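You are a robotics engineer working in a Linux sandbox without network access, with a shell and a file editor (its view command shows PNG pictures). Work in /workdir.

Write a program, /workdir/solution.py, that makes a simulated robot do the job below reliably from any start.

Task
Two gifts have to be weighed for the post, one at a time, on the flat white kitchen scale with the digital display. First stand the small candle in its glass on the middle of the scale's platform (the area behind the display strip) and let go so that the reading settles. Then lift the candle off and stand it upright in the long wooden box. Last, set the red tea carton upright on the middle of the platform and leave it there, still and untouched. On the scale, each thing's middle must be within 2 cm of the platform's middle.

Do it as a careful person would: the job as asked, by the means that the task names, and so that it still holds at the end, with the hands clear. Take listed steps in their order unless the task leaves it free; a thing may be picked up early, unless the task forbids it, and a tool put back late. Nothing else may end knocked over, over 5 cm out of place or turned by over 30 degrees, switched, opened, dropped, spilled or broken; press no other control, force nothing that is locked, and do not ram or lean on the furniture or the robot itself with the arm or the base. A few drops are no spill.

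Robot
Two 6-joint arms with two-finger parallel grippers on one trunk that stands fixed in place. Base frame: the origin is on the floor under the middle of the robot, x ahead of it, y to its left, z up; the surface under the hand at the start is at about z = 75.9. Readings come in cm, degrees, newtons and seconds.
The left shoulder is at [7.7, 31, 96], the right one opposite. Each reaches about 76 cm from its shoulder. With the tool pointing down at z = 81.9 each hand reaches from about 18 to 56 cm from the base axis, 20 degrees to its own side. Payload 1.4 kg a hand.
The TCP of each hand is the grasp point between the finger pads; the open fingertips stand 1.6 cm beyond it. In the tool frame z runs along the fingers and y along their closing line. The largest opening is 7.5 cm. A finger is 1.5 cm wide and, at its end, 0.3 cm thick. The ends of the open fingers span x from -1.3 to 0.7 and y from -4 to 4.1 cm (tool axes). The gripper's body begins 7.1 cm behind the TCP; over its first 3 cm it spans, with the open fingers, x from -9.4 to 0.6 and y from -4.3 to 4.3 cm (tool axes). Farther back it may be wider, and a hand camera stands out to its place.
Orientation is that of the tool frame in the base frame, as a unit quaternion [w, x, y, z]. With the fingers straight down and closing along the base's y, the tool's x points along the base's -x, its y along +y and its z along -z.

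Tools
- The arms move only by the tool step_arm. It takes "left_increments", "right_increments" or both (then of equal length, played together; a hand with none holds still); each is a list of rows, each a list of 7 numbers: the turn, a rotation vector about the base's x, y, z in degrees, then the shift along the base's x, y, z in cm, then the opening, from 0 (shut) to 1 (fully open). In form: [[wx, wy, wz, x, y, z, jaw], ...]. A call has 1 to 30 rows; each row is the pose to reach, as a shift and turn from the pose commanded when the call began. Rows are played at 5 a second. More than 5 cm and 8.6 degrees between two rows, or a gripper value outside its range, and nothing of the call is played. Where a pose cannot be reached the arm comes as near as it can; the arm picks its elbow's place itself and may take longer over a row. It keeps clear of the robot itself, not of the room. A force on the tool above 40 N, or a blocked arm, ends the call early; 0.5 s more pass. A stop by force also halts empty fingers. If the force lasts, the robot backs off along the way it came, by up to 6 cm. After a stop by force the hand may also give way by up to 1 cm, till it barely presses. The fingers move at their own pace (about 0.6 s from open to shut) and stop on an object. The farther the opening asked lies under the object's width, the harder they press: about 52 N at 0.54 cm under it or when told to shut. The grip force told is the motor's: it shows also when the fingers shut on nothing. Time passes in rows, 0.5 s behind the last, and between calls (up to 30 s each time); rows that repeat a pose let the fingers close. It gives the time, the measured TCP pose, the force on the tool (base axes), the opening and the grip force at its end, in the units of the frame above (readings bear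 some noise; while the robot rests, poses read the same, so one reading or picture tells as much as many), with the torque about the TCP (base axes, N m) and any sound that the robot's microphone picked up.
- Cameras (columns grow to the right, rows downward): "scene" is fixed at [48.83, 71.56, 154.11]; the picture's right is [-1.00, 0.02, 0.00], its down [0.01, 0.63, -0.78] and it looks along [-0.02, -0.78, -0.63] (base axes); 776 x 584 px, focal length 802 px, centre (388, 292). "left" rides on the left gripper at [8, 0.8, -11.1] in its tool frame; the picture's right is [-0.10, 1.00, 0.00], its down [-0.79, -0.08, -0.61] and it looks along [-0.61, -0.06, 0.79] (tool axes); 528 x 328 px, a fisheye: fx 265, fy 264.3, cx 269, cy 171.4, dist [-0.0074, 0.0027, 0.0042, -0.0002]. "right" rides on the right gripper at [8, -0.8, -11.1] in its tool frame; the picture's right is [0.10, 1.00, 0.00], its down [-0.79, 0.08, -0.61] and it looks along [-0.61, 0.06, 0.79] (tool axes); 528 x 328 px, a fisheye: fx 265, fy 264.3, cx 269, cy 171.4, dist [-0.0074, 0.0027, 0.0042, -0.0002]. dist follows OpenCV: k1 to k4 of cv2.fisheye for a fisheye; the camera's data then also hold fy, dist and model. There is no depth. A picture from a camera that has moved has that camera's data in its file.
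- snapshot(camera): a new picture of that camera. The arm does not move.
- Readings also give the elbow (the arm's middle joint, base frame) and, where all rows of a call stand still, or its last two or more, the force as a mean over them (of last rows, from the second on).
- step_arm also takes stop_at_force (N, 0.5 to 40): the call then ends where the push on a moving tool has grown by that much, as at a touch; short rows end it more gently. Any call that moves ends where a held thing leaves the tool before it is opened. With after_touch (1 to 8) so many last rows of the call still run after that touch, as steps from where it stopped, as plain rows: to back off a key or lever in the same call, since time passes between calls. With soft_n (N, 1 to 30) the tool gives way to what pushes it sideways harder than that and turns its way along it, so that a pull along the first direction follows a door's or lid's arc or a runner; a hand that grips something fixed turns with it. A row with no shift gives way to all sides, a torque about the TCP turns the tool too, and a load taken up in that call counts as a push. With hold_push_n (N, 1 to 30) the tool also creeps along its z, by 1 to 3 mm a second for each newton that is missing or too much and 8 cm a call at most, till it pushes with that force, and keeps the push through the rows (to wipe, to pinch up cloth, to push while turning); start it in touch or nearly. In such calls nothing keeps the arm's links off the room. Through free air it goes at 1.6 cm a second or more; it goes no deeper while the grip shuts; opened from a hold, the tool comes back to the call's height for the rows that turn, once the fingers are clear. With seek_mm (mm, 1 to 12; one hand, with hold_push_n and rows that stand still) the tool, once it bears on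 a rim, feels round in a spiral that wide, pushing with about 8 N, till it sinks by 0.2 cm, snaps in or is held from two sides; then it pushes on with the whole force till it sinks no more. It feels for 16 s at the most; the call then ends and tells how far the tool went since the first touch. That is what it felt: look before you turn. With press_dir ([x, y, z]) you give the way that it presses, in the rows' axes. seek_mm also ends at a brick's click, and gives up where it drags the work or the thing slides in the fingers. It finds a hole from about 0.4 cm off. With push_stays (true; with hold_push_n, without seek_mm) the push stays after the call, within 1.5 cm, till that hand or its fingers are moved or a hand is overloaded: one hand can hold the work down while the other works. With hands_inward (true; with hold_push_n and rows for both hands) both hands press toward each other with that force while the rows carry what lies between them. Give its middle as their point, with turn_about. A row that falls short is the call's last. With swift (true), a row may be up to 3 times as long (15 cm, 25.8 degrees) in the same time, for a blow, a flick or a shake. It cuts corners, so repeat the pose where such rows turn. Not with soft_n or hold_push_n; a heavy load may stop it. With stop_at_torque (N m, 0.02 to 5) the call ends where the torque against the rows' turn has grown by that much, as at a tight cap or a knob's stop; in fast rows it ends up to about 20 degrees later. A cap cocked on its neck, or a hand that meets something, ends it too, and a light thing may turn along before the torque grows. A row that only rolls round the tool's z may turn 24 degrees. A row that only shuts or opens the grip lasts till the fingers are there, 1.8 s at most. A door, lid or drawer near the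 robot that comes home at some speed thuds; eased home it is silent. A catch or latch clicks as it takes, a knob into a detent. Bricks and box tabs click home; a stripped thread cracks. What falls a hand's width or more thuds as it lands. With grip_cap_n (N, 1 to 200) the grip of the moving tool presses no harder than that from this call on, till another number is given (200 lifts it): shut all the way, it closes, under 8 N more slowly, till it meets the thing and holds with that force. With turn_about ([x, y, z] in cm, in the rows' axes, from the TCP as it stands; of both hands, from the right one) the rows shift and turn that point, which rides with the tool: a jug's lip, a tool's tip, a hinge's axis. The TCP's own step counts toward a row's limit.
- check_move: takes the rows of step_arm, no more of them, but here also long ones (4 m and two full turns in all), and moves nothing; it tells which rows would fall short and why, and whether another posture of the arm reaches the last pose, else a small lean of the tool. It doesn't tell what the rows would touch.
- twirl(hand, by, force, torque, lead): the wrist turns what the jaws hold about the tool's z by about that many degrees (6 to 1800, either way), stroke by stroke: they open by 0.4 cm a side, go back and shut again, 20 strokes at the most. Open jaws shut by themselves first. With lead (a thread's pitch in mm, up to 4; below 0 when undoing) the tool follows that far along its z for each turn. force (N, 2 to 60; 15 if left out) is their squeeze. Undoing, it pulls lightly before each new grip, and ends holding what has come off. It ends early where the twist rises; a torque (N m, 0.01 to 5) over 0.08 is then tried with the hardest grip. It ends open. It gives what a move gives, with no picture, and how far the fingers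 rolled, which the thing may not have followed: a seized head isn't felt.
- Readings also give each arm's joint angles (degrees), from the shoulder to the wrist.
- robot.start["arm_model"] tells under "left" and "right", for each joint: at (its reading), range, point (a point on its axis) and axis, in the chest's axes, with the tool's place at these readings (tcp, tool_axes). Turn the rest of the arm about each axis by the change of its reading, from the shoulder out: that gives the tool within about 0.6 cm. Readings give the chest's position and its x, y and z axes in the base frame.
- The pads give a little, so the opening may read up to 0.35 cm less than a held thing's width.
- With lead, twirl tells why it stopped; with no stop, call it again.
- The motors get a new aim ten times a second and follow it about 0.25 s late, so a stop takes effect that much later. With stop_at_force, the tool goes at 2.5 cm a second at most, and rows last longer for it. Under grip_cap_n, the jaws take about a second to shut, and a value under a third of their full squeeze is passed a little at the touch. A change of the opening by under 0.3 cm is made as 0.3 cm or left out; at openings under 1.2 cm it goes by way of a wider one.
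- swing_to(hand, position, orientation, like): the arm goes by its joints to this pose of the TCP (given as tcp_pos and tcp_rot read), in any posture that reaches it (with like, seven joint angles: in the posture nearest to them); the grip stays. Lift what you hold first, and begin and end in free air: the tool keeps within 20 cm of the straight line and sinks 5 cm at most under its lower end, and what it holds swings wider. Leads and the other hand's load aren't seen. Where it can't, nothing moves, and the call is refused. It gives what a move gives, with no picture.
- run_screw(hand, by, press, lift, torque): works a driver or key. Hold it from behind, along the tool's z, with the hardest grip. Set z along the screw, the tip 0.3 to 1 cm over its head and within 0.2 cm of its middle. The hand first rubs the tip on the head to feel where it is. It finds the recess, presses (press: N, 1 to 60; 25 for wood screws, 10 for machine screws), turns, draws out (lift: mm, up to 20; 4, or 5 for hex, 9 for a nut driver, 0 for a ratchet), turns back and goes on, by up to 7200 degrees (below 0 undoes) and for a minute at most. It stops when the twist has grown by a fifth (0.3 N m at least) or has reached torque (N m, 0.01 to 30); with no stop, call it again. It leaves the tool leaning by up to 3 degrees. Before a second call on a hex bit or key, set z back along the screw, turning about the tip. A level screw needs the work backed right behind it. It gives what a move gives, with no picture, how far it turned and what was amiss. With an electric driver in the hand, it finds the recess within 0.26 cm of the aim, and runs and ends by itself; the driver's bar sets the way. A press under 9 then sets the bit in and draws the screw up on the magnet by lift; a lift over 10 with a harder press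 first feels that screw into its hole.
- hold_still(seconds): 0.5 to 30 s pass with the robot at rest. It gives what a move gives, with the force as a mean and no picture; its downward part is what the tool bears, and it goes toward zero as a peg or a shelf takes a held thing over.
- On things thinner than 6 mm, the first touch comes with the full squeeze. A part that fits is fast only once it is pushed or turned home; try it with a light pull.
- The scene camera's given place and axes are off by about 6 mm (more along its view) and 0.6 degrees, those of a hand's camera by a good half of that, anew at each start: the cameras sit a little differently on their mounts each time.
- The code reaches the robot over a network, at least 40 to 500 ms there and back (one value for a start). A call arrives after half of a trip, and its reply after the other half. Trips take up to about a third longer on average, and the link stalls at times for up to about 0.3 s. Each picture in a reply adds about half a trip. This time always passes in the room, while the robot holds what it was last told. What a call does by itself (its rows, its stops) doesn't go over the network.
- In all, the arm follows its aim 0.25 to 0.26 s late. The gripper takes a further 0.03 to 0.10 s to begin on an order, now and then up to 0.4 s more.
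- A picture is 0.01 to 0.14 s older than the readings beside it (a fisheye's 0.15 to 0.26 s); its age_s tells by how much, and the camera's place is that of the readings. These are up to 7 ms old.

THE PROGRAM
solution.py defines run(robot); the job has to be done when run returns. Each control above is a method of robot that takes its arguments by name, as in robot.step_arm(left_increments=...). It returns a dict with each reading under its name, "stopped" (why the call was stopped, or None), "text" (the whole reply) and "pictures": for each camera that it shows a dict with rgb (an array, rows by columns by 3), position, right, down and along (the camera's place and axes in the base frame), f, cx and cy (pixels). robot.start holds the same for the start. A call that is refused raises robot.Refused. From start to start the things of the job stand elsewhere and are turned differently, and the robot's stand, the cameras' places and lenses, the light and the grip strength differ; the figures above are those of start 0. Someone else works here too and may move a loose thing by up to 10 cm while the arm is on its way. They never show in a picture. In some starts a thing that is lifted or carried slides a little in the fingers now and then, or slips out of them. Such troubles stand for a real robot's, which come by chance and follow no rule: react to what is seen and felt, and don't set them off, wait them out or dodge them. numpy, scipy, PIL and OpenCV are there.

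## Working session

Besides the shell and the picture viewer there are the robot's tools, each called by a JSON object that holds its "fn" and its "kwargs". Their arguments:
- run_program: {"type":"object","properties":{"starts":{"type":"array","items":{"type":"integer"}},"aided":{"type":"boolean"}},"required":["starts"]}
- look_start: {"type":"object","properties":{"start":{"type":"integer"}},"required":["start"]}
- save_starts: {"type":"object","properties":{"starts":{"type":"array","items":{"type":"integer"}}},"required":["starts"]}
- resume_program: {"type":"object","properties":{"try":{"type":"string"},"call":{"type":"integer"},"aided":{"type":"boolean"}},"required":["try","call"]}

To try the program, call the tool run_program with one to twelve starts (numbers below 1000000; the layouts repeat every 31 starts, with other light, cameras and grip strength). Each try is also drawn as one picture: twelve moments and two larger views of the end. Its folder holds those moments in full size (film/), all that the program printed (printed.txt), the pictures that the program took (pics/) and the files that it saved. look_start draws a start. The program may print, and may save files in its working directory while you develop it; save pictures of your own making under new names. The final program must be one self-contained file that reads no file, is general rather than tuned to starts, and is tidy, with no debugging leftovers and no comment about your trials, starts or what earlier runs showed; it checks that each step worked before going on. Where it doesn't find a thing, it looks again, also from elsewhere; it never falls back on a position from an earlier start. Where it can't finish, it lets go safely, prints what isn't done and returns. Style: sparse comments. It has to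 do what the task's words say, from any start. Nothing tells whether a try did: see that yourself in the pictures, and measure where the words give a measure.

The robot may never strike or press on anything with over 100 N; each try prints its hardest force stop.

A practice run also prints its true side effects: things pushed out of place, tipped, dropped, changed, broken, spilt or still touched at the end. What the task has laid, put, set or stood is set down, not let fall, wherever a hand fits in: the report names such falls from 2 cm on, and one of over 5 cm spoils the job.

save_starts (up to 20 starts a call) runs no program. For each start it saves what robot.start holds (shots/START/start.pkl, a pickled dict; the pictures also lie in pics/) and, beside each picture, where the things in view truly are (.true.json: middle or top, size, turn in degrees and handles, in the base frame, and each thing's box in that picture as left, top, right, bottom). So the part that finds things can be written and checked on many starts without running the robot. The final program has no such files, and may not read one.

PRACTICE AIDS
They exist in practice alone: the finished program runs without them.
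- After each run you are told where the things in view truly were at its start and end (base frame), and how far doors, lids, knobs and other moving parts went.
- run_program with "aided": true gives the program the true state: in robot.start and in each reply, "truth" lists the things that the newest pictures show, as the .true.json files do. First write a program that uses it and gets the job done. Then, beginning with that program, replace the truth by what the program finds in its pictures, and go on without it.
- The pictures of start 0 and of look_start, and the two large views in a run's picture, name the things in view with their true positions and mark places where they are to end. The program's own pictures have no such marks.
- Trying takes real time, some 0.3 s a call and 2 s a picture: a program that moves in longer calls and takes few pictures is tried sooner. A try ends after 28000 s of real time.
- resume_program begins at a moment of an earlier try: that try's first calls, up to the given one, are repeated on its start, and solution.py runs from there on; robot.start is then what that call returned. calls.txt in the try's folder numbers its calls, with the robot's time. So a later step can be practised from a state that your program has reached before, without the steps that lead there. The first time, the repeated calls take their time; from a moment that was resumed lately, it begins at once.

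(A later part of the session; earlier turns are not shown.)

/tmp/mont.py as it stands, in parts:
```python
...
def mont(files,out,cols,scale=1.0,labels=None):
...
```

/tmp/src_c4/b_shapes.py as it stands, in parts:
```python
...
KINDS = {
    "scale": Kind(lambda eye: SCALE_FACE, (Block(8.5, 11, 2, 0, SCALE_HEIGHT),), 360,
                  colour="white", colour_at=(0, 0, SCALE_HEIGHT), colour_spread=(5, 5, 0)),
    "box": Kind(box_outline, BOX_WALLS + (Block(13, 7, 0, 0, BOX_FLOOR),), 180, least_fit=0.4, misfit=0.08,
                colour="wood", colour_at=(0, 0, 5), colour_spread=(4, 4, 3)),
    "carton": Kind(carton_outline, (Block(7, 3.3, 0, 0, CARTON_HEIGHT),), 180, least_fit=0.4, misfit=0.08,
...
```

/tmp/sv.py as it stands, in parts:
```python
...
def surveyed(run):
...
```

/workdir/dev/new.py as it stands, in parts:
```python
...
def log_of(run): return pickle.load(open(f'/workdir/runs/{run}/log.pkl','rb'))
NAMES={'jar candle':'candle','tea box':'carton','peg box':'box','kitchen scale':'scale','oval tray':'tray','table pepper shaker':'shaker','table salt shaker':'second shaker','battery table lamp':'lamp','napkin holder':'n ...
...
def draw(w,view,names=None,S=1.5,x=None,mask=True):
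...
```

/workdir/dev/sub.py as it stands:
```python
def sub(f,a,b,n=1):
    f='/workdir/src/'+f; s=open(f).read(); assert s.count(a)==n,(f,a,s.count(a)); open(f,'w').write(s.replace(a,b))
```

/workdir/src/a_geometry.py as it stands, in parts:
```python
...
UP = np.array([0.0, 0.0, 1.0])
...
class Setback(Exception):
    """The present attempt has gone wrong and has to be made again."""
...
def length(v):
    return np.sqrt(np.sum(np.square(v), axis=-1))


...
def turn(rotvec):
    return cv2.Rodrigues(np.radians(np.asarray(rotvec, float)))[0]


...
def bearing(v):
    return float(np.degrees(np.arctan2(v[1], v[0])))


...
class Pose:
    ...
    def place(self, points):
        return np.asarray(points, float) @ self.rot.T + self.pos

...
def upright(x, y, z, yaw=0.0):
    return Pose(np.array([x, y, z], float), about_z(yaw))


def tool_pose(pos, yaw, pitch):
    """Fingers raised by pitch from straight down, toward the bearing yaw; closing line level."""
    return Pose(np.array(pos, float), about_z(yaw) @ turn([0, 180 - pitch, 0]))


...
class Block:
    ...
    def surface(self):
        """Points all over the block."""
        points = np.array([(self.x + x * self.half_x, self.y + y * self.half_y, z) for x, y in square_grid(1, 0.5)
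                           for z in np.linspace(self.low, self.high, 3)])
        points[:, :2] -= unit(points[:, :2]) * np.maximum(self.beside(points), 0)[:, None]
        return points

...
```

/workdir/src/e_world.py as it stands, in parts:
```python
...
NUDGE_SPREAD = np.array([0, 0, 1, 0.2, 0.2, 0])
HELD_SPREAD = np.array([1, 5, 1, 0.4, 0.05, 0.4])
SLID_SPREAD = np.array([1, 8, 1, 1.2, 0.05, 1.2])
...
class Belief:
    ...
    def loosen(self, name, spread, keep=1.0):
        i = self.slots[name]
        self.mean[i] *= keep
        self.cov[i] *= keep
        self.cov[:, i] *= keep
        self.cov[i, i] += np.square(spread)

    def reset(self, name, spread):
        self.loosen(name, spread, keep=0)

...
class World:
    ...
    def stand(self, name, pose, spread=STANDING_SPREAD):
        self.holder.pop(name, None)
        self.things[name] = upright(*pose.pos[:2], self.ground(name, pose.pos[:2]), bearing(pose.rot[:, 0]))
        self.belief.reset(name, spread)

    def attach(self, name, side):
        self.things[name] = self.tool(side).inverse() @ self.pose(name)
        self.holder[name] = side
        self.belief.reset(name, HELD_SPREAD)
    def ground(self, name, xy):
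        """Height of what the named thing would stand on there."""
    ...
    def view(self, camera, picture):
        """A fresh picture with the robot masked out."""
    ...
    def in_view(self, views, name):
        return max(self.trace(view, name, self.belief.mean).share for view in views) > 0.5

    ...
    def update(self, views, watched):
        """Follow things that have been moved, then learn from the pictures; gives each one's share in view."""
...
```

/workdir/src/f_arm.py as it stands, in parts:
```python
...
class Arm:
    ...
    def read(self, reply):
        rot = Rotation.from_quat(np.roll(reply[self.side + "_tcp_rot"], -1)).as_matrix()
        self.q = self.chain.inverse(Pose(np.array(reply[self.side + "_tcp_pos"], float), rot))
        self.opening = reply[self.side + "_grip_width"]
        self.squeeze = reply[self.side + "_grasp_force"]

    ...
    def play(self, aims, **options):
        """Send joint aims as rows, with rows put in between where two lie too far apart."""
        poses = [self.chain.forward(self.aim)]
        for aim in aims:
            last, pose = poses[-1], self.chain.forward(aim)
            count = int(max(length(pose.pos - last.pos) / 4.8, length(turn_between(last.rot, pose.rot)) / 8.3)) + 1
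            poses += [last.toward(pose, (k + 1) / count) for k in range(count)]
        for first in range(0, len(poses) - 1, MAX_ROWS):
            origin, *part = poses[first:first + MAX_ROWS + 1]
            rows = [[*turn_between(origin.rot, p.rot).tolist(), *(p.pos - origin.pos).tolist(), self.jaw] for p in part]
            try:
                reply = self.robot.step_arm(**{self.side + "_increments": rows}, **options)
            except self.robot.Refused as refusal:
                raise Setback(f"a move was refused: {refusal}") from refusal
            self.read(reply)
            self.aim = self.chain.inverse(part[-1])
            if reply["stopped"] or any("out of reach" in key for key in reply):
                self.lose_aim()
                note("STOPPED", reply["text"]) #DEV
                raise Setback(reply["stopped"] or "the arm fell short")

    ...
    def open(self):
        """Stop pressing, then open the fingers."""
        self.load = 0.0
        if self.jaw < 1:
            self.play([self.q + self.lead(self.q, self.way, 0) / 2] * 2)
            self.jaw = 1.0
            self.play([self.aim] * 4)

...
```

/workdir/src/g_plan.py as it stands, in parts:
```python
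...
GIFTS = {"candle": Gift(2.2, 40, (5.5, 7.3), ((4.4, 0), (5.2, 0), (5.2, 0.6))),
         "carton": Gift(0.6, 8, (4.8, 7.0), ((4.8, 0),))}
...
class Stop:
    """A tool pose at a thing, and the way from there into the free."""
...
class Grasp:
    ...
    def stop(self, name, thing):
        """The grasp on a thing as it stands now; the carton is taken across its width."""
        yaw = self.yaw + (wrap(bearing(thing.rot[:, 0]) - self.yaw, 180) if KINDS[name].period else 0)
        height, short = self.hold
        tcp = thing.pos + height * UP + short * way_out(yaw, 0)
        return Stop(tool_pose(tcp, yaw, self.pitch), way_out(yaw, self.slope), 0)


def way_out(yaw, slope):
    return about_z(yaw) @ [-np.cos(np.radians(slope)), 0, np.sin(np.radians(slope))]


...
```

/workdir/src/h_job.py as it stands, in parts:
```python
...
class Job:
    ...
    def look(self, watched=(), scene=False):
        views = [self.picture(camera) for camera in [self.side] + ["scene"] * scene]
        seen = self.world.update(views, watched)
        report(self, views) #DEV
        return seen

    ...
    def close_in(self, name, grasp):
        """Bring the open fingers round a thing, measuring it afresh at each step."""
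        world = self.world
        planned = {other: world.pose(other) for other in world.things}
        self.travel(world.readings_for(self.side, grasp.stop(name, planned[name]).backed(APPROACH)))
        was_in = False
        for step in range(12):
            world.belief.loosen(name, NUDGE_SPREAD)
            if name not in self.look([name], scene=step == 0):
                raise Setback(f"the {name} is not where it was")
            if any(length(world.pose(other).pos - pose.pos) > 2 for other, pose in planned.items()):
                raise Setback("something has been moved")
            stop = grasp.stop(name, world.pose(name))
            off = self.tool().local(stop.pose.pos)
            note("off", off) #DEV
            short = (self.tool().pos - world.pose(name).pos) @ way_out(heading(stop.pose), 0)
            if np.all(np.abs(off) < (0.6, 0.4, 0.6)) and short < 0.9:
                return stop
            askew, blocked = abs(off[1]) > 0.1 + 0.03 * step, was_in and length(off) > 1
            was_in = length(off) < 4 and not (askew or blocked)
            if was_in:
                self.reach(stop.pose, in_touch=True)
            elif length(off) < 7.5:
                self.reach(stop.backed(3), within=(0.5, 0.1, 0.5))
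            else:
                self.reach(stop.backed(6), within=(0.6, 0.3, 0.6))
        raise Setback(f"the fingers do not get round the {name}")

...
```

```bash
cd /workdir; grep -h "out of reach, app" runs/0{07,08,09,10,11,13}*/dev.txt | cut -c1-220 | sort | uniq -c; python3 - <<'E'
exec(open('/workdir/dev/sub.py').read())
sub('f_arm.py','''            if reply["stopped"] or any("out of reach" in key for key in reply):
''','''            fell_short = length(part[-1].pos - origin.pos) > 1 and any("out of reach" in key for key in reply)
            if reply["stopped"] or fell_short:
''')
sub('e_world.py','''HELD_SPREAD =''','''LEANING_SPREAD = np.array([10, 10, 0, 0, 0, 0.7])
HELD_SPREAD =''')
sub('e_world.py','''        self.belief.reset(name, spread)

    def attach''','''        self.belief.reset(name, spread)
        if name in GIFTS and np.ptp(self.ground(name, self.things[name].place(KINDS[name].blocks[0].surface())[:, :2])):
            self.belief.loosen(name, LEANING_SPREAD)  # it stands across an edge

    def attach''')
sub('g_plan.py','''        tcp = thing.pos + height * UP + short * way_out(yaw, 0)
        return Stop(tool_pose(tcp, yaw, self.pitch), way_out(yaw, self.slope), 0)
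''','''        leaning = Pose(thing.pos, turn(np.degrees(np.cross(UP, thing.rot[:, 2]))))
        pose = leaning @ tool_pose(height * UP + short * way_out(yaw, 0), yaw, self.pitch)
        return Stop(pose, leaning.rot @ way_out(yaw, self.slope), 0)
''')
sub('h_job.py','''            if name not in self.look([name], scene=step == 0):
                raise Setback(f"the {name} is not where it was")
''','''            seen = self.look([name], scene=step == 0)
            if name not in seen and (step == 0 or world.in_view(self.views, name)):
                raise Setback(f"the {name} is not where it was")
''')
E
cat > /tmp/lean.py <<'E'
# refit a leaning thing on the logged pictures of a try
exec(open('/tmp/sv.py').read())
def note(*a): print('    ',*a)
run,name,first,last=sys.argv[1],sys.argv[2],int(sys.argv[3]),int(sys.argv[4])
w,sv=surveyed(run); L=log_of(run); w.holder={}
pend=[]
for i,(k,r) in enumerate(L[:last+1]):
    for a in w.arms.values(): a.update(r)
    if i<first or k!='snapshot': continue
    for cam,p in r['pictures'].items(): pend.append(w.view(cam,p))
    T=[t for t in r['truth'] if NAMES.get(t['name'])==name and 'centre' in t]
    if T: tr=T[0]
    if L[i+1][0]=='snapshot': continue
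    if i<=first+1:
        w.stand(name,upright(tr['centre'][0]+2,tr['centre'][1]-1,0,tr['yaw']))
    w.belief.loosen(name,NUDGE_SPREAD); seen=w.update(pend,[name]); P=w.pose(name)
    print(i,[(v.name,np.round(v.matches.get(name,0),2)) for v in pend],'err',P.place([0,0,3.3])-tr['centre'],'tilt %.1f'%np.degrees(np.arccos(P.rot[2,2])),'dir %.0f'%bearing(P.rot[:,2]),tr['tilt']); 
    ims=globals().setdefault('IMS',[]); ims+=[draw(w,v,[name],S=1 if v.name!='scene' else .7,mask=False) for v in pend]; pend=[]
mont(ims[:6],'/tmp/v/a.png',3)
E
python3 /tmp/lean.py 013_start4 candle 79 90
```

```text
      2 left hand out of reach, approached as far as the arm can: row 1 (row 1: the arm would meet the robot's body; short by 1.0 cm and 3.0 degrees)
      3 right hand out of reach, approached as far as the arm can: row 1 (row 1: the arm can't take that pose from this posture; short by 0.0 cm and 3.0 degrees)
     find scale in ['scene'] [  0.53  56.5   -4.65 314.23] [  0.34  56.5   -4.88 135.8 ] [  0.2   59.05  -2.17 135.77]
     find box in ['scene'] [  0.38  31.15  12.22 150.  ] [  0.23  31.53  11.48 149.97] [  0.16  29.8   12.9  151.57]
     find carton in ['scene'] [  0.37  70.   -18.83  46.85] [  0.19  69.7  -18.53  31.55] [  0.19  69.62 -18.67  31.55]
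     find tray in ['scene'] [ 0.19 82.38 14.62 94.22] [  0.04  86.2  -39.9  126.83] [0. 0. 0. 0.]
     find scale in ['scene', 'left', 'left', 'right', 'right'] [  1.67  55.9   -4.28 314.2 ] [  1.03  55.9   -4.5  135.77] [  0.37  58.38  -1.88 135.8 ]
     find box in ['scene', 'left', 'left', 'right', 'right'] [  1.54  30.48  11.62 151.57] [  1.45  30.55  11.62 151.57] [  1.38  30.7   11.48 151.55]
     find carton in ['scene', 'left', 'left', 'right', 'right'] [  1.47  69.32 -19.12  46.83] [  1.43  69.25 -19.2   41.55] [  1.43  69.25 -18.98  46.83]
     find tray in ['scene', 'left', 'left', 'right', 'right'] [ 0.52 82.   13.95 94.22] [  0.14  92.12 -42.97  30.  ] [  0.09  94.52 -40.43  58.45]
     find lamp in ['scene', 'left', 'left', 'right', 'right'] [ 0.77 89.08 12.83  0.  ] [ 0.72 88.92 12.87  0.  ] [ 0.64 89.48 12.63  0.  ]
     find shaker in ['scene', 'left', 'left', 'right', 'right'] [ 0.79 85.72  3.27  0.  ] [ 0.79 81.08 -0.21  0.  ] [ 0.78 85.8   3.23  0.  ]
     find second shaker in ['scene', 'left', 'left', 'right', 'right'] [ 0.79 81.08 -0.21  0.  ] [ 0.7  80.92 -0.13  0.  ] [ 0.63 81.04 -0.17  0.  ]
     find napkins in ['scene', 'left', 'left', 'right', 'right'] [ 0.74 76.38 22.35 84.22] [ 0.65 76.53 22.42 88.45] [ 0.62 75.47 22.2  83.17]
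     find candle in ['scene', 'left', 'left', 'right', 'right'] [ 0.86 76.   11.    0.  ] [ 0.85 76.08 11.    0.  ] [ 0.62 75.52 11.04  0.  ]
80 [('right', array([0.62, 0.91])), ('scene', array([0.67, 0.65]))] err [-0.58 -0.18 -0.09] tilt 19.8 dir 136 19
84 [('left', array([0.54, 0.43])), ('scene', array([0.7 , 0.65]))] err [-0.74 -0.11 -0.01] tilt 20.0 dir 136 19
86 [('left', array([0.76, 0.22]))] err [-0.84 -0.11  0.  ] tilt 20.0 dir 136 19
88 [('left', array([0.78, 0.19]))] err [-0.87 -0.07  0.01] tilt 20.0 dir 136 19
```

```bash
cd /workdir && ls -la src dev && cat dev/build.sh && cat src/h_job.py
```

```text
dev:
total 96
drwxr-xr-x 2 agent agent 4096 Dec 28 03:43 .
drwxr-xr-x 8 agent agent 4096 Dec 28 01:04 ..
-rw-r--r-- 1 agent agent 1417 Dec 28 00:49 base.py
-rwxr-xr-x 1 agent agent  163 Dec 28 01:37 build.sh
-rw-r--r-- 1 agent agent 1307 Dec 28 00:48 cam.py
-rw-r--r-- 1 agent agent  444 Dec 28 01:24 dims.py
-rw-r--r-- 1 agent agent 1080 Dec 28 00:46 e1.py
-rw-r--r-- 1 agent agent 1204 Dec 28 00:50 e2.py
-rw-r--r-- 1 agent agent 2660 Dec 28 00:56 e3.py
-rw-r--r-- 1 agent agent 1573 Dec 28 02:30 ev.py
-rw-r--r-- 1 agent agent 5986 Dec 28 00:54 fit0.py
-rw-r--r-- 1 agent agent 2471 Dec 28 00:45 kin.py
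-rw-r--r-- 1 agent agent 1730 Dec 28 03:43 lag.py
-rw-r--r-- 1 agent agent 2528 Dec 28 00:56 lib.py
-rw-r--r-- 1 agent agent  771 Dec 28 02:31 margins.py
-rwxr-xr-x 1 agent agent   61 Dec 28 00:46 mk.sh
-rw-r--r-- 1 agent agent 6912 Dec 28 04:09 new.py
-rw-r--r-- 1 agent agent 1083 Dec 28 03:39 replay.py
-rwxr-xr-x 1 agent agent  173 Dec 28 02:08 s.sh
-rw-r--r-- 1 agent agent  136 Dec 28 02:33 sub.py
-rw-r--r-- 1 agent agent 2725 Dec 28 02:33 tail.py
-rw-r--r-- 1 agent agent  571 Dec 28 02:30 tr.py

src:
total 108
drwxr-xr-x 2 agent agent  4096 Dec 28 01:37 .
drwxr-xr-x 8 agent agent  4096 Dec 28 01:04 ..
-rw-r--r-- 1 agent agent  4698 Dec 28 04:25 a_geometry.py
-rw-r--r-- 1 agent agent  8900 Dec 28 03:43 b_shapes.py
-rw-r--r-- 1 agent agent  4725 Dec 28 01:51 c_camera.py
-rw-r--r-- 1 agent agent  5767 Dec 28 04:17 d_kin.py
-rw-r--r-- 1 agent agent 22092 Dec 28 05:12 e_world.py
-rw-r--r-- 1 agent agent  5975 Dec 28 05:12 f_arm.py
-rw-r--r-- 1 agent agent 13544 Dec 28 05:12 g_plan.py
-rw-r--r-- 1 agent agent 12765 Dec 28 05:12 h_job.py
#!/bin/bash
cd /workdir; (cat src/a_*.py dev/dims.py src/[b-z]_*.py dev/tail.py "$@") > solution.py; python3 -c "import ast;ast.parse(open('solution.py').read())"
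# ---------------------------------------------------------------- the job

STEPS = (("candle", "scale"), ("candle", "box"), ("carton", "scale"))
NEEDED = ("scale", "box", "carton", "candle") #DEV
PARK_AZIMUTH = 55
SETBACKS_ALLOWED, DEAD_ENDS_ALLOWED = 10, 3
BRISK, CALM, GENTLE, SLOW = 3.5, 2.0, 1.2, 0.8
ON_MIDDLE = 1.2
SETTLING_S = 4


class Job:
    def __init__(self, robot):
        self.robot = robot
        self.arms = {side: Arm(robot, side) for side in SIDES}
        self.world = World(self.arms)
        self.left_to_do = list(STEPS)
        self.side = "left"
        self.taken_from = self.taken_width = None

    # ------------------------------------------------------------ moving the arm at work

    @property
    def arm(self):
        return self.arms[self.side]

    def tool(self):
        return self.world.tool(self.side)

    def planner(self):
        return Planner(self.world, self.side)

    def go(self, path, speed, **options):
        if not self.arm.chain.can_follow(path[-1:]):
            raise Setback("the place is out of reach")
        self.arm.follow(paced(self.arm.chain, self.arm.q, path, speed), **options)

    def travel(self, goal):
        if np.abs(goal - self.arm.q).max() > 2:
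            self.go(self.planner().travel(goal), BRISK)

    def face(self, point, pitch, aside=0):
        azimuth = bearing(point[:2] - self.arm.chain.base[:2]) + aside * SIDES[self.side]
        self.travel(self.planner().tucked(azimuth, pitch))

    def park(self, sides=SIDES):
        for self.side in sides:
            self.travel(self.planner().tucked(PARK_AZIMUTH * SIDES[self.side]))

    def reach(self, pose, within=None, **options):
        """Go straight to a pose; within gives the errors allowed along the tool's axes."""
        self.go(self.planner().straight(self.tool(), pose), SLOW, **options)
        for _ in range(3 if within else 0):
            off = pose.pos - self.tool().pos
            if np.all(np.abs(off @ pose.rot) < within):
                break
            self.arm.correct(off)

    # ------------------------------------------------------------ looking

    def picture(self, camera):
        if camera in self.arms:
            return self.world.view(camera, self.arms[camera].picture())
        return self.world.view(camera, self.robot.snapshot(camera=camera)["pictures"][camera])

    def look(self, watched=(), scene=False):
        views = [self.picture(camera) for camera in [self.side] + ["scene"] * scene]
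        seen = self.world.update(views, watched)
        report(self, views) #DEV
        return seen

    def survey(self, needed):
        """Find all things and calibrate both arms, looking from further places while something is missing."""
        self.park()
        views = [self.picture("scene")]
        for aside in (0, 30, -30):
            for self.side in SIDES:
                for pitch in (10, 38):
                    self.face(TABLE_AREA[0], pitch, aside)
                    views.append(self.picture(self.side))
                self.park([self.side])
            self.world.survey(views)
            report(self, views) #DEV
            if len(self.world.things) == len(KINDS):
                return
        for name in needed:
            if name not in self.world.things:
                raise NoWay(f"the {name} cannot be found")

    def locate(self, name, goal):
        """See where a thing stands now that the hand is off it, from farther back if need be."""
        for pitch in (None, 10, 38):
            if pitch:
                self.face(self.world.pose(name).pos, pitch)
            self.world.belief.loosen(name, NUDGE_SPREAD)
            if name in self.look((name, goal), scene=True):
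                return
        self.survey((name, goal))

    def spots(self, goal):
        """Where a thing may be stood, each place with its cost."""
        pose = self.world.pose(goal)
        if goal == "scale":
            return [(pose.place(PLATFORM_MIDDLE), 0)]
        return [(pose.place([x, 0, BOX_FLOOR]), (x / 7) ** 2) for x in (0, -3, 3, -6, 6)]

    def is_at(self, name, goal):
        place = self.world.pose(goal).local(self.world.pose(name).pos)[:2]
        if goal == "scale":
            return length(place - PLATFORM_MIDDLE[:2]) < ON_MIDDLE
        return bool(np.all(np.abs(place) < np.subtract(BOX_INSIDE, CANDLE_RADIUS - 1)))

    # ------------------------------------------------------------ picking up

    def close_in(self, name, grasp):
        """Bring the open fingers round a thing, measuring it afresh at each step."""
        world = self.world
        planned = {other: world.pose(other) for other in world.things}
        self.travel(world.readings_for(self.side, grasp.stop(name, planned[name]).backed(APPROACH)))
        was_in = False
        for step in range(12):
            world.belief.loosen(name, NUDGE_SPREAD)
            seen = self.look([name], scene=step == 0)
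            if name not in seen and (step == 0 or world.in_view(self.views, name)):
                raise Setback(f"the {name} is not where it was")
            if any(length(world.pose(other).pos - pose.pos) > 2 for other, pose in planned.items()):
                raise Setback("something has been moved")
            stop = grasp.stop(name, world.pose(name))
            off = self.tool().local(stop.pose.pos)
            note("off", off) #DEV
            short = (self.tool().pos - world.pose(name).pos) @ way_out(heading(stop.pose), 0)
            if np.all(np.abs(off) < (0.6, 0.4, 0.6)) and short < 0.9:
                return stop
            askew, blocked = abs(off[1]) > 0.1 + 0.03 * step, was_in and length(off) > 1
            was_in = length(off) < 4 and not (askew or blocked)
            if was_in:
                self.reach(stop.pose, in_touch=True)
            elif length(off) < 7.5:
                self.reach(stop.backed(3), within=(0.5, 0.1, 0.5))
            else:
                self.reach(stop.backed(6), within=(0.6, 0.3, 0.6))
        raise Setback(f"the fingers do not get round the {name}")

    def holds(self, name):
        narrowest, widest = GIFTS[name].widths
        return self.arm.squeeze > 2 and narrowest < self.arm.opening < widest

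    def check_hold(self, name):
        if not self.holds(name) or abs(self.arm.opening - self.taken_width) > 0.35:
            raise Setback(f"the {name} does not sit in the fingers")

    def pick(self, name, grasp):
        self.park([side for side in SIDES if side != grasp.side])
        self.side = grasp.side
        stop = self.close_in(name, grasp)
        self.arm.shut(GIFTS[name].squeeze)
        self.taken_from, self.taken_width = self.world.pose(name).pos, self.arm.opening
        self.check_hold(name)
        self.world.attach(name, self.side)
        self.reach(self.tool().shifted(1.5 * UP + stop.away), load=GIFTS[name].weight)
        self.check_hold(name)
        self.look(scene=True)

    # ------------------------------------------------------------ setting down

    def hover(self, name, spots):
        """Carry the held thing over the best of the spots; gives that spot and the tool's turn there."""
        planner, held = self.planner(), self.world.grip(name)
        stop = planner.placing(name, spots, held)
        if stop.cost == np.inf:
            raise NoWay(f"there is no room to set the {name} down")
        spot = stop.pose.place(held.pos)
        self.go(planner.carry(name, stop.pose.shifted(UP * planner.height_to_clear(spot))), CALM)
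        self.check_hold(name)
        return Pose(spot, stop.pose.rot)

    def bring(self, name, goal):
        """Carry the held thing over its place and measure both again from there."""
        world = self.world
        before = world.pose(goal)
        target = self.hover(name, self.spots(goal))
        world.belief.loosen(name, HELD_SPREAD)
        seen = self.look([goal], scene=True)
        if name not in seen:
            raise Setback(f"the {name} has shifted in the fingers")
        if goal not in seen:
            raise NoWay(f"the {goal} is not where it was")
        if length(world.pose(goal).pos - before.pos) > 1.5:
            raise Setback(f"the {goal} has been moved")
        return Pose(world.pose(goal).place(before.local(target.pos)), target.rot)

    def below(self, name):
        """The spot right under the held thing, and the tool's present turn."""
        foot = self.world.pose(name).pos
        return Pose(np.r_[foot[:2], self.world.ground(name, foot[:2])], self.tool().rot)

    def set_down(self, name, target):
        """Lower the held thing till its support has the weight, then let go."""
        pose = target.shifted(-target.rot @ self.world.grip(name).pos)
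        if self.tool().pos[2] > pose.pos[2] + 0.8:
            self.reach(pose.shifted(0.8 * UP), within=(0.4, 0.3, 0.4))
            self.check_hold(name)
        for depth in (0.5, 1.1, 1.7, 2.3):
            self.reach(pose.shifted(-depth * UP), load=0, in_touch=True)
            note("down", depth, self.tool().pos - pose.pos) #DEV
            if self.tool().pos[2] - pose.pos[2] > 0.3 - depth:
                break
        self.let_go(name)

    def let_go(self, name):
        if name in self.world.holder:
            self.world.stand(name, self.world.pose(name))
        self.arm.open()
        planner = self.planner()
        if planner.clearance([self.tool()], planner.hand, without=["robot"])[0] < 3:
            self.go(planner.withdrawal(), GENTLE)

    # ------------------------------------------------------------ the steps

    def recover(self, name, goal, setback):
        """Get back to a known state: the thing either stands free or hangs measured in the fingers."""
        if name in self.world.holder and self.holds(name):
            self.taken_width = self.arm.opening
            self.world.belief.loosen(name, SLID_SPREAD)
            self.look(scene=True)
            if self.planner().can_stand(name, self.below(name).pos):
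                self.set_down(name, self.below(name))
            elif isinstance(setback, NoWay):
                self.set_down(name, self.hover(name, [(self.taken_from, 0)]))
            else:
                return
        else:
            self.let_go(name)
        if isinstance(setback, NoWay):
            self.survey((name, goal))
        elif name in self.world.things:
            self.locate(name, goal)

    def attempt(self, name, goal):
        if name not in self.world.things or goal not in self.world.things:
            self.survey((name, goal))
        if name not in self.world.holder:
            if self.is_at(name, goal):
                return
            grasp = plan_move(self.world, name, self.spots(goal))
            if grasp is None:
                raise NoWay(f"no arm can take the {name} to the {goal}")
            self.pick(name, grasp)
        self.set_down(name, self.bring(name, goal))
        self.locate(name, goal)
        if not self.is_at(name, goal):
            raise Setback(f"the {name} does not stand where it should")

    def transfer(self, name, goal):
        """Move a thing onto the scale or into the box, starting over after each setback."""
        setbacks = []
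        while len(setbacks) < SETBACKS_ALLOWED and sum(isinstance(s, NoWay) for s in setbacks) < DEAD_ENDS_ALLOWED:
            try:
                if setbacks:
                    self.recover(name, goal, setbacks[-1])
                return self.attempt(name, goal)
            except Setback as setback:
                print(f"Setback: {setback}")
                note(f"AGAIN {setback}") #DEV
                setbacks.append(setback)
        raise setbacks[-1]

    def do(self):
        for name, goal in STEPS:
            self.transfer(name, goal)
            if goal == "scale":
                self.robot.hold_still(seconds=SETTLING_S)
            self.left_to_do.pop(0)

    def finish(self):
        """Stand down whatever is still held, and take the hands away."""
        name = self.left_to_do[0][0] if self.left_to_do else None
        if name in self.world.holder and self.holds(name):
            self.taken_width = self.arm.opening
            with suppress(Setback):
                self.set_down(name, self.hover(name, [(self.taken_from, 0)]))
        if name in self.world.holder and self.holds(name):
            with suppress(Setback):
                self.set_down(name, self.below(name))
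        with suppress(Setback):
            self.let_go(name)
            self.park()


def run(robot):
    job = Job(robot)
    try:
        job.do()
    except Setback as setback:
        print(f"Giving up: {setback}")
    finally:
        job.finish()
    for name, goal in job.left_to_do:
        print(f"Not done: the {name} {'on the scale' if goal == 'scale' else 'in the box'}")
```

```bash
cd /workdir && cat src/e_world.py
```

```text
# ---------------------------------------------------------------- where everything is

SCENE_SPREAD = (0.5, 0.5, 0.5, 0.6, 0.6, 0.6)
MOUNT_SPREAD = (0.35, 0.35, 0.35, 0.35, 0.35, 0.35)
OFFSET_SPREAD = np.array([0.7, 2.2, 2.2, 2.2, 2.2, 2.2])
PLAY_SPREAD = np.array([0.1, 0.15, 0.2, 0.3, 0.3, 0.3])
STANDING_SPREAD = np.array([0.01, 0.01, 4, 0.8, 0.8, 0.03])
NUDGE_SPREAD = np.array([0, 0, 1, 0.2, 0.2, 0])
LEANING_SPREAD = np.array([10, 10, 0, 0, 0, 0.7])
HELD_SPREAD = np.array([1, 5, 1, 0.4, 0.05, 0.4])
SLID_SPREAD = np.array([1, 8, 1, 1.2, 0.05, 1.2])
DRIFT_PER_MISFIT = np.array([0, 0, 10, 0.8, 0.8, 0])
LINK_CORNERS = 4.5 * np.array(list(itertools.product((-1, 1), repeat=3)))
MOVED_AT_MOST = 13
TABLE_AREA = (np.array([55.0, 0.0]), 55)
CHANCE = 0.25
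LANDMARKS = ("scale", "box", "carton", "tray")
TABLE_SET = ("lamp", "napkins", "shaker", "second shaker")


def nudged(pose, change):
    return Pose(pose.pos + change[3:], turn(change[:3]) @ pose.rot)


class Belief:
    """Jointly Gaussian errors, six to a name."""

    def __init__(self, names):
        self.slots = {name: np.arange(6 * i, 6 * i + 6) for i, name in enumerate(names)}
        self.mean = np.zeros(6 * len(names))
        self.cov = np.zeros((len(self.mean),) * 2)

    def loosen(self, name, spread, keep=1.0):
        i = self.slots[name]
        self.mean[i] *= keep
        self.cov[i] *= keep
        self.cov[:, i] *= keep
        self.cov[i, i] += np.square(spread)

    def reset(self, name, spread):
        self.loosen(name, spread, keep=0)

    def twists(self, pose_at, x, names):
        """How a pose turns and how its point at the origin shifts with each error."""
        here = pose_at(x)
        twists = np.zeros((6, len(x)))
        for i in np.concatenate([self.slots[name] for name in names]):
            there = pose_at(x + 1e-3 * (np.arange(len(x)) == i))
            spin = (there.rot @ here.rot.T)[[2, 0, 1], [1, 2, 0]]
            twists[:, i] = 1e3 * np.r_[spin, there.pos - here.pos - np.cross(spin, here.pos)]
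        return twists


@dataclass
class Trace:
    """A thing's outline as one picture should show it."""
    name: str
    rows: np.ndarray
    share: float
    twists: np.ndarray


class World:
    """The things' poses and the errors of cameras and joints, all estimated from pictures."""

    def __init__(self, arms):
        self.arms = arms
        self.things = {}
        self.holder = {}
        self.chairs = []
        self.posture = {side: arm.q for side, arm in arms.items()}
        self.belief = Belief(["scene", *KINDS, *(name + " misfit" for name in (*KINDS, "fingers")),
                              *(side + part for side in arms for part in (" offsets", " play", " mount"))])
        self.forget_calibration()

    def forget_calibration(self):
        self.mount_known = set()
        self.belief.reset("scene", SCENE_SPREAD)
        for side in self.arms:
            self.belief.reset(side + " offsets", OFFSET_SPREAD)
            self.belief.reset(side + " play", PLAY_SPREAD)
            self.belief.reset(side + " mount", MOUNT_SPREAD)

    def error(self, name, x=None):
        return (self.belief.mean if x is None else x)[self.belief.slots[name]]

    def play_kept(self, side, q):
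        return np.exp(-length(q - self.posture[side]) / 60)

    def joint_error(self, side, q, x=None):
        return self.error(side + " offsets", x) + self.play_kept(side, q) * self.error(side + " play", x)

    def tool(self, side, q=None, x=None):
        """Where the tool truly is at these joint readings."""
        q = self.arms[side].q if q is None else q
        return self.arms[side].chain.forward(q + self.joint_error(side, q, x))

    def readings_for(self, side, pose):
        """Joint readings at which the tool truly has this pose; beyond reach, those of the straight arm."""
        chain = self.arms[side].chain
        q = chain.inverse(pose)
        return q - self.joint_error(side, q - self.error(side + " offsets")) if chain.slack(q) > 0.15 else q

    def grip(self, name, x=None):
        """A thing's pose in the frame of what carries it."""
        return nudged(self.things[name], self.error(name, x))

    def pose(self, name, x=None):
        return self.tool(self.holder[name], x=x) @ self.grip(name, x) if name in self.holder else self.grip(name, x)

    def camera(self, view, x=None):
        if view.name == "scene":
            return nudged(view.given, self.error("scene", x))
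        return self.tool(view.name, view.q, x) @ nudged(view.mount, self.error(view.name + " mount", x))

    def stand(self, name, pose, spread=STANDING_SPREAD):
        self.holder.pop(name, None)
        self.things[name] = upright(*pose.pos[:2], self.ground(name, pose.pos[:2]), bearing(pose.rot[:, 0]))
        self.belief.reset(name, spread)
        if name in GIFTS and np.ptp(self.ground(name, self.things[name].place(KINDS[name].blocks[0].surface())[:, :2])):
            self.belief.loosen(name, LEANING_SPREAD)  # it stands across an edge

    def attach(self, name, side):
        self.things[name] = self.tool(side).inverse() @ self.pose(name)
        self.holder[name] = side
        self.belief.reset(name, HELD_SPREAD)

    def ground(self, name, xy):
        """Height of what the named thing would stand on there."""
        height = np.full(np.shape(xy)[:-1], TABLE)
        for support, (half_x, half_y), power, top in SUPPORTS:
            if support in self.things and name not in ("tray", "scale", "box"):
                pose = self.pose(support)
                local = np.abs((xy - pose.pos[:2]) @ pose.rot[:2, :2]) / (half_x, half_y)
                height = np.where(np.sum(local ** power, -1) < 1, TABLE + top, height)
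        return height

    def tints(self, name, rows, feet):
        """The outline's colour steps for a thing at these places: in the box, wax is lighter than the wood."""
        if name == "candle" and "box" in self.things:
            inside = BOX_HULL.distance(self.pose("box").local(feet)) < 0
            return np.where(inside[..., None, None], LIGHTER, rows[:, 9:])
        return rows[:, 9:]

    def solids(self, without=()):
        return [(pose, block) for name in self.things if name not in without
                for pose in [self.pose(name)] for block in KINDS[name].blocks]

    # ------------------------------------------------------------ fitting outlines

    def view(self, camera, picture):
        """A fresh picture with the robot masked out."""
        view = View(camera, picture)
        if camera != "scene":
            arm = self.arms[camera]
            view.q, view.opening = arm.q, arm.opening
            view.mount = arm.chain.forward(arm.q).inverse() @ view.given
        view.pose = self.camera(view)
        for side, arm in self.arms.items():
            tool, _, joints = arm.chain.frames(arm.q + self.joint_error(side, arm.q))
            for corners in hand_solids(arm.opening)[:-3 if side == camera else None]:
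                view.cover(view.free, tool.place(corners), margin=5)
            if side != camera:
                for a, b in zip(joints, joints[1:5]):
                    view.cover(view.free, np.vstack([a + LINK_CORNERS, b + LINK_CORNERS]))
        return view

    def turn_to(self, view):
        """Let the joints' play change with the way that the arm has come for this picture."""
        if view.name != "scene":
            keep = self.play_kept(view.name, view.q)
            self.belief.loosen(view.name + " play", PLAY_SPREAD * np.sqrt(1 - keep ** 2), keep)
            self.posture[view.name] = view.q

    def unhidden(self, view, name, points):
        """Which points have a free line of sight to the camera."""
        free = sample(view.free, view.project(points)) > 0
        for pose, block in self.solids(without=[name]):
            if block.high > 2:
                free &= ~block.crossed(pose.local(points), pose.local(view.pose.pos))
        return free

    def outlined(self, view, name, x):
        pose = self.tool(view.name, view.q, x) if name == "fingers" else self.pose(name, x)
        return nudged(pose, self.error(name + " misfit", x))

    def trace(self, view, name, x):
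        view = view.posed(self.camera(view, x))
        pose = self.outlined(view, name, x)
        causes = ["scene"] if view.name == "scene" else [view.name + part for part in (" offsets", " play", " mount")]
        twists = -self.belief.twists(lambda y: self.camera(view, y), x, causes)
        carrier = view.name if name == "fingers" else self.holder.get(name)
        causes = [name + " misfit"] + [name] * (name != "fingers")
        causes += [carrier + " offsets", carrier + " play"] if carrier else []
        twists += self.belief.twists(lambda y: self.outlined(view, name, y), x, causes)
        if name == "fingers":
            return Trace(name, finger_outline(view.opening), 1.0, twists)
        rows = KINDS[name].outline(pose.local(view.pose.pos))
        rows[:, 9:] = self.tints(name, rows, pose.pos)
        shown = self.unhidden(view, name, pose.place(rows[:, :3]))
        return Trace(name, rows[shown], shown.sum() / max(len(rows), 1), twists)

    def projected(self, view, trace, x):
        """Pixels and normals of a trace, and the pixels' slopes against the errors."""
        view = view.posed(self.camera(view, x))
        rows = placed_rows(self.outlined(view, trace.name, x), trace.rows)
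        slopes = view.slopes(rows[:, :3])
        slopes = np.concatenate([np.cross(rows[:, None, :3], slopes), slopes], -1) @ trace.twists
        return (*view.edges(rows), slopes)

    def traces(self, view, names, x):
        return [trace for name in names for trace in [self.trace(view, name, x)] if len(trace.rows) >= 6]

    def rough_fit(self, view, traces):
        """Grid search along the ways in which the outlines are least certain, three at a time."""
        x = self.belief.mean.copy()
        values, vectors = np.linalg.eigh(self.belief.cov)
        root = vectors * np.sqrt(np.maximum(values, 0))
        tint = np.vstack([trace.rows[:, 9:] for trace in traces])
        modes = None
        for first, span in ((0, 2.8), (3, 2.8), (0, 0.7), (6, 2.8)):
            uv, normal, slopes = map(np.concatenate, zip(*(self.projected(view, t, x) for t in traces)))
            if modes is None:
                effects = slopes.reshape(-1, len(x)) @ root
                modes = root @ np.linalg.eigh(effects.T @ effects)[1][:, ::-1]
            ways = modes[:, first:first + 3]
            shifts = slopes @ ways
            reach = span * np.percentile(length(shifts.transpose(0, 2, 1)), 90, axis=0)
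            if reach.max() < 4:
                continue
            blur = max(2.0, reach.max() / 14)
            steps = np.array(list(itertools.product(*(np.linspace(-span, span, 2 * n + 1) if n else [0]
                                                      for n in (reach / blur / 1.6).round().astype(int)))))
            contrast = view.contrast(uv + np.einsum("nij,kj->kni", shifts, steps), normal, tint, blur)
            x += ways @ steps[np.argmax(sureness(contrast).sum(1) - 0.4 * np.sum(steps ** 2, 1))]
        return x

    def fine_fit(self, view, traces, x):
        """Pull the outlines onto the edges nearby; gives the errors and their covariance."""
        mean, cov = self.belief.mean, self.belief.cov
        for reach in (8, 6, 5, 4, 3, 2.5, 2):
            info, pull = np.zeros_like(cov), np.zeros_like(mean)
            for trace in traces:
                uv, normal, slopes = self.projected(view, trace, x)
                slopes = np.einsum("ni,nij->nj", normal, slopes)
                offsets = np.linspace(-reach, reach, 33)
                contrast = view.contrast(uv + offsets[:, None, None] * normal, normal, trace.rows[:, 9:], reach / 4)
                best = np.argmax(sureness(contrast) * np.exp(-0.5 * (offsets[:, None] / reach) ** 2), 0)
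                for _ in range(4):
                    near = np.clip(best + np.c_[[-1, 0, 1]], 0, 32)
                    best = np.take_along_axis(near, np.take_along_axis(contrast, near, 0).argmax(0)[None], 0)[0]
                weight = sureness(contrast[best, np.arange(len(best))]) ** 2 * (np.abs(best - 16) < 16)
                weight /= 1.5 * (1 + (3 * offsets[best] / reach) ** 2)
                info += slopes.T @ (slopes * weight[:, None])
                pull += slopes.T @ (weight * offsets[best])
            after = np.linalg.solve(np.eye(len(x)) + cov @ info, cov)
            x = mean + after @ (pull + info @ (x - mean))
        return x, (after + after.T) / 2

    def match(self, view, trace, x):
        """How well the picture bears out a trace, from 0 to 1."""
        uv, normal, _ = self.projected(view, trace, x)
        nearby = uv + np.linspace(-1.5, 1.5, 5)[:, None, None] * normal
        return float(sureness(view.contrast(nearby, normal, trace.rows[:, 9:], 1.4)).max(0).mean())

    def attempt(self, view, names, rough=True):
        """Fit the named things; gives the errors, their covariance and the things that the picture bears out."""
        self.turn_to(view)
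        for name in names:
            self.belief.reset(name + " misfit", np.repeat([4, 1], 3) * KINDS.get(name, FINGERS).misfit)
        while True:
            x, cov = self.belief.mean.copy(), self.belief.cov
            traces = self.traces(view, names, x)
            if traces and rough:
                x = self.rough_fit(view, traces)
                traces = self.traces(view, names, x)
            if traces:
                x, cov = self.fine_fit(view, traces, x)
            view.matches = {t.name: (self.match(view, t, x), t.share) for t in traces} #DEV
            names = [t.name for t in traces if self.match(view, t, x) >= KINDS.get(t.name, FINGERS).least_fit]
            if len(names) == len(traces):
                view.pose = self.camera(view, x)
                return x, cov, {t.name: t.share for t in traces}

    def fit(self, view, names=None, rough=True):
        """Learn from a picture; gives the share in view of each thing that it bears out."""
        if names is None and view.name not in ("scene", *self.mount_known) and self.fit(view, ["fingers"]):
            self.mount_known.add(view.name)
        self.belief.mean, self.belief.cov, seen = self.attempt(view, names or list(self.things), rough)
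        return seen

    # ------------------------------------------------------------ searching

    def scan(self, views, name, spots, yaws, blur_cm, hiding=False):
        """Evidence for upright poses at spots that lie close together: (evidence, x, y, yaw) each."""
        feet = np.c_[spots, self.ground(name, spots)]
        middle = feet.mean(0)
        scores = []
        for yaw in yaws:
            pose, evidence = upright(*middle, yaw), np.zeros(len(spots))
            for view in views:
                rows = KINDS[name].outline(pose.local(view.pose.pos))
                rows = placed_rows(pose, rows[::1 + len(rows) // 70])
                uv = view.project(rows[:, :3] + (feet - middle)[:, None])
                free = sample(view.free, uv) > 0
                if hiding:
                    free &= self.unhidden(view, name, rows[:, :3])
                blur = blur_cm * view.pixels_per_cm(middle)
                sure = sureness(view.contrast(uv, view.edges(rows)[1], self.tints(name, rows, feet), blur))
                evidence += np.sum((sure - CHANCE) * free, 1) / max(len(rows), 1)
            scores.append(np.c_[evidence, spots, np.full(len(spots), yaw)])
        return np.vstack(scores)

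    def polish(self, views, name, row, spacing):
        """The best pose near a scan's row."""
        yaws = row[3] + 7 * spacing * np.arange(-2, 3) if KINDS[name].period else [0]
        finer = self.scan(views, name, row[1:3] + square_grid(3, 1) * spacing, yaws, 0.8 * spacing, hiding=True)
        return finer[np.argmax(finer[:, 0])]

    def likely_spots(self, views, name, spots):
        """The spots that are in view, have the thing's colour and are not taken by another thing."""
        kind = KINDS[name]
        marks = np.c_[spots, self.ground(name, spots)] + kind.colour_at
        patch = marks[:, None] + np.vstack([np.eye(3), -np.eye(3)]) * kind.colour_spread
        likely = np.zeros(len(spots), bool)
        for view in views:
            mask = view.colour(kind.colour) if kind.colour else view.free
            likely |= sample(mask, view.project(patch)).mean(1) > 0.3
        for other in self.things:
            if other != name and other not in self.holder and not may_overlap(name, other):
                apart = KINDS[other].blocks[-1].beside(self.pose(other).local(marks))
                likely &= apart > kind.blocks[-1].least_half() - 1.5
        return spots[likely]

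    def search(self, views, name, centre, reach):
        """The best pose of a thing within reach of a point, as a scan's row."""
        kind = KINDS[name]
        step = 1.5 if kind.period else 0.8
        spots = square_grid(reach, step)
        spots = self.likely_spots(views, name, centre + spots[length(spots) <= reach])
        found = [np.zeros(4)]
        if len(spots):
            tiles = np.unique(spots // 12, axis=0, return_inverse=True)[1].ravel()
            yaws = np.arange(0, kind.period or 1, 10)
            scores = np.vstack([self.scan(views, name, spots[tiles == t], yaws, step / 2) for t in range(tiles.max() + 1)])
            while len(scores) and len(found) <= 8:
                best = scores[np.argmax(scores[:, 0])]
                scores = scores[(length(scores[:, 1:3] - best[1:3]) > 2 * step)
                                | (np.abs(wrap(scores[:, 3] - best[3], kind.period or 360)) > 25)]
                found.append(self.polish(views, name, self.polish(views, name, best, 0.4 * step), 0.15 * step))
        self.found = sorted(found, key=lambda row: -row[0]) #DEV
        return max(found, key=lambda row: row[0])

    def find(self, views, name, spread=STANDING_SPREAD):
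        """Search the whole table for a thing; the table set is looked for on its tray."""
        centre, reach = TABLE_AREA
        if name in TABLE_SET and "tray" in self.things:
            centre, reach = self.pose("tray").pos[:2], TRAY_AXES[0]
        evidence, x, y, yaw = self.search(views, name, centre, reach)
        note(f"find {name} in {[v.name for v in views]}", *self.found[:3]) #DEV
        if evidence >= KINDS[name].least_evidence:
            self.stand(name, upright(x, y, 0, yaw), spread)
        return evidence >= KINDS[name].least_evidence

    def find_chairs(self, views):
        """Blocks round the chairs' red backs: round the space that looks red in every picture of it."""
        ticks = np.arange(-54, 55, 1.5)
        spots = TABLE_AREA[0] + np.stack(np.meshgrid(ticks, ticks), -1)
        masks = [cv2.morphologyEx(view.colour("red"), cv2.MORPH_CLOSE, np.ones((15, 15))) for view in views]
        if "carton" in self.things:
            for view, mask in zip(views, masks):
                view.cover(mask, self.pose("carton").place(KINDS["carton"].blocks[0].surface()), margin=8)
        tops = np.zeros(spots.shape[:2])
        for z in TABLE + np.arange(2, 16):
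            points = np.dstack([spots, tops * 0 + z])
            shown = np.array([sample(view.free, view.project(points)) > 0 for view in views])
            red = np.array([sample(mask, view.project(points)) > 0.5 for view, mask in zip(views, masks)])
            tops[np.all(red | ~shown, 0) & (shown.sum(0) >= 3)] = z
        count, labels = cv2.connectedComponents((tops > 0).astype(np.uint8))
        self.chairs = []
        for part in (labels == k for k in range(1, count)):
            middle, size, yaw = cv2.minAreaRect(spots[part].astype(np.float32))
            if max(size) > 12:
                block = Block(*np.divide(size, 2), min(size) / 2, 0, np.percentile(tops[part], 80) + 1)
                self.chairs.append((upright(*middle, 0, yaw), block))

    def survey(self, views):
        """Find everything afresh: large things first, to calibrate the cameras, then all in all pictures."""
        self.things.clear()
        for view in views:
            self.fit(view)
            for name in LANDMARKS:
                if name not in self.things and self.find([view], name, STANDING_SPREAD * (1, 1, 2, 5, 5, 1)):
                    if name not in self.fit(view, [name], rough=False):
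                        del self.things[name]
        for view in views:
            self.attempt(view, list(self.things))
        self.things.clear()
        for name in KINDS:
            self.find(views, name)
        self.forget_calibration()
        for view in views:
            self.fit(view)
        self.find_chairs(views)

    def in_view(self, views, name):
        return max(self.trace(view, name, self.belief.mean).share for view in views) > 0.5

    def follow(self, views, name):
        """Take a new place for a thing if the pictures speak more for it than for the old one."""
        pose = self.pose(name)
        staying = self.polish(views, name, np.r_[0, pose.pos[:2], bearing(pose.rot[:, 0])], 0.15)
        best = self.search(views, name, pose.pos[:2], MOVED_AT_MOST)
        if best[0] > max(staying[0] + 0.08, KINDS[name].least_evidence):
            note(f"MOVED {name}", staying, best) #DEV
            self.stand(name, upright(*best[1:3], 0, best[3]))

    def update(self, views, watched):
        """Follow things that have been moved, then learn from the pictures; gives each one's share in view."""
        for name in self.things:
            self.belief.loosen(name, KINDS[name].misfit * DRIFT_PER_MISFIT)
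        confirmed = {name for view in views for name in self.attempt(view, list(self.things))[2]}
        for name in list(self.things):
            if name not in self.holder and (name in watched or name not in confirmed and self.in_view(views, name)):
                self.follow(views, name)
        seen = {}
        for view in views:
            for name, share in self.fit(view).items():
                seen[name] = max(share, seen.get(name, 0))
        return seen
```

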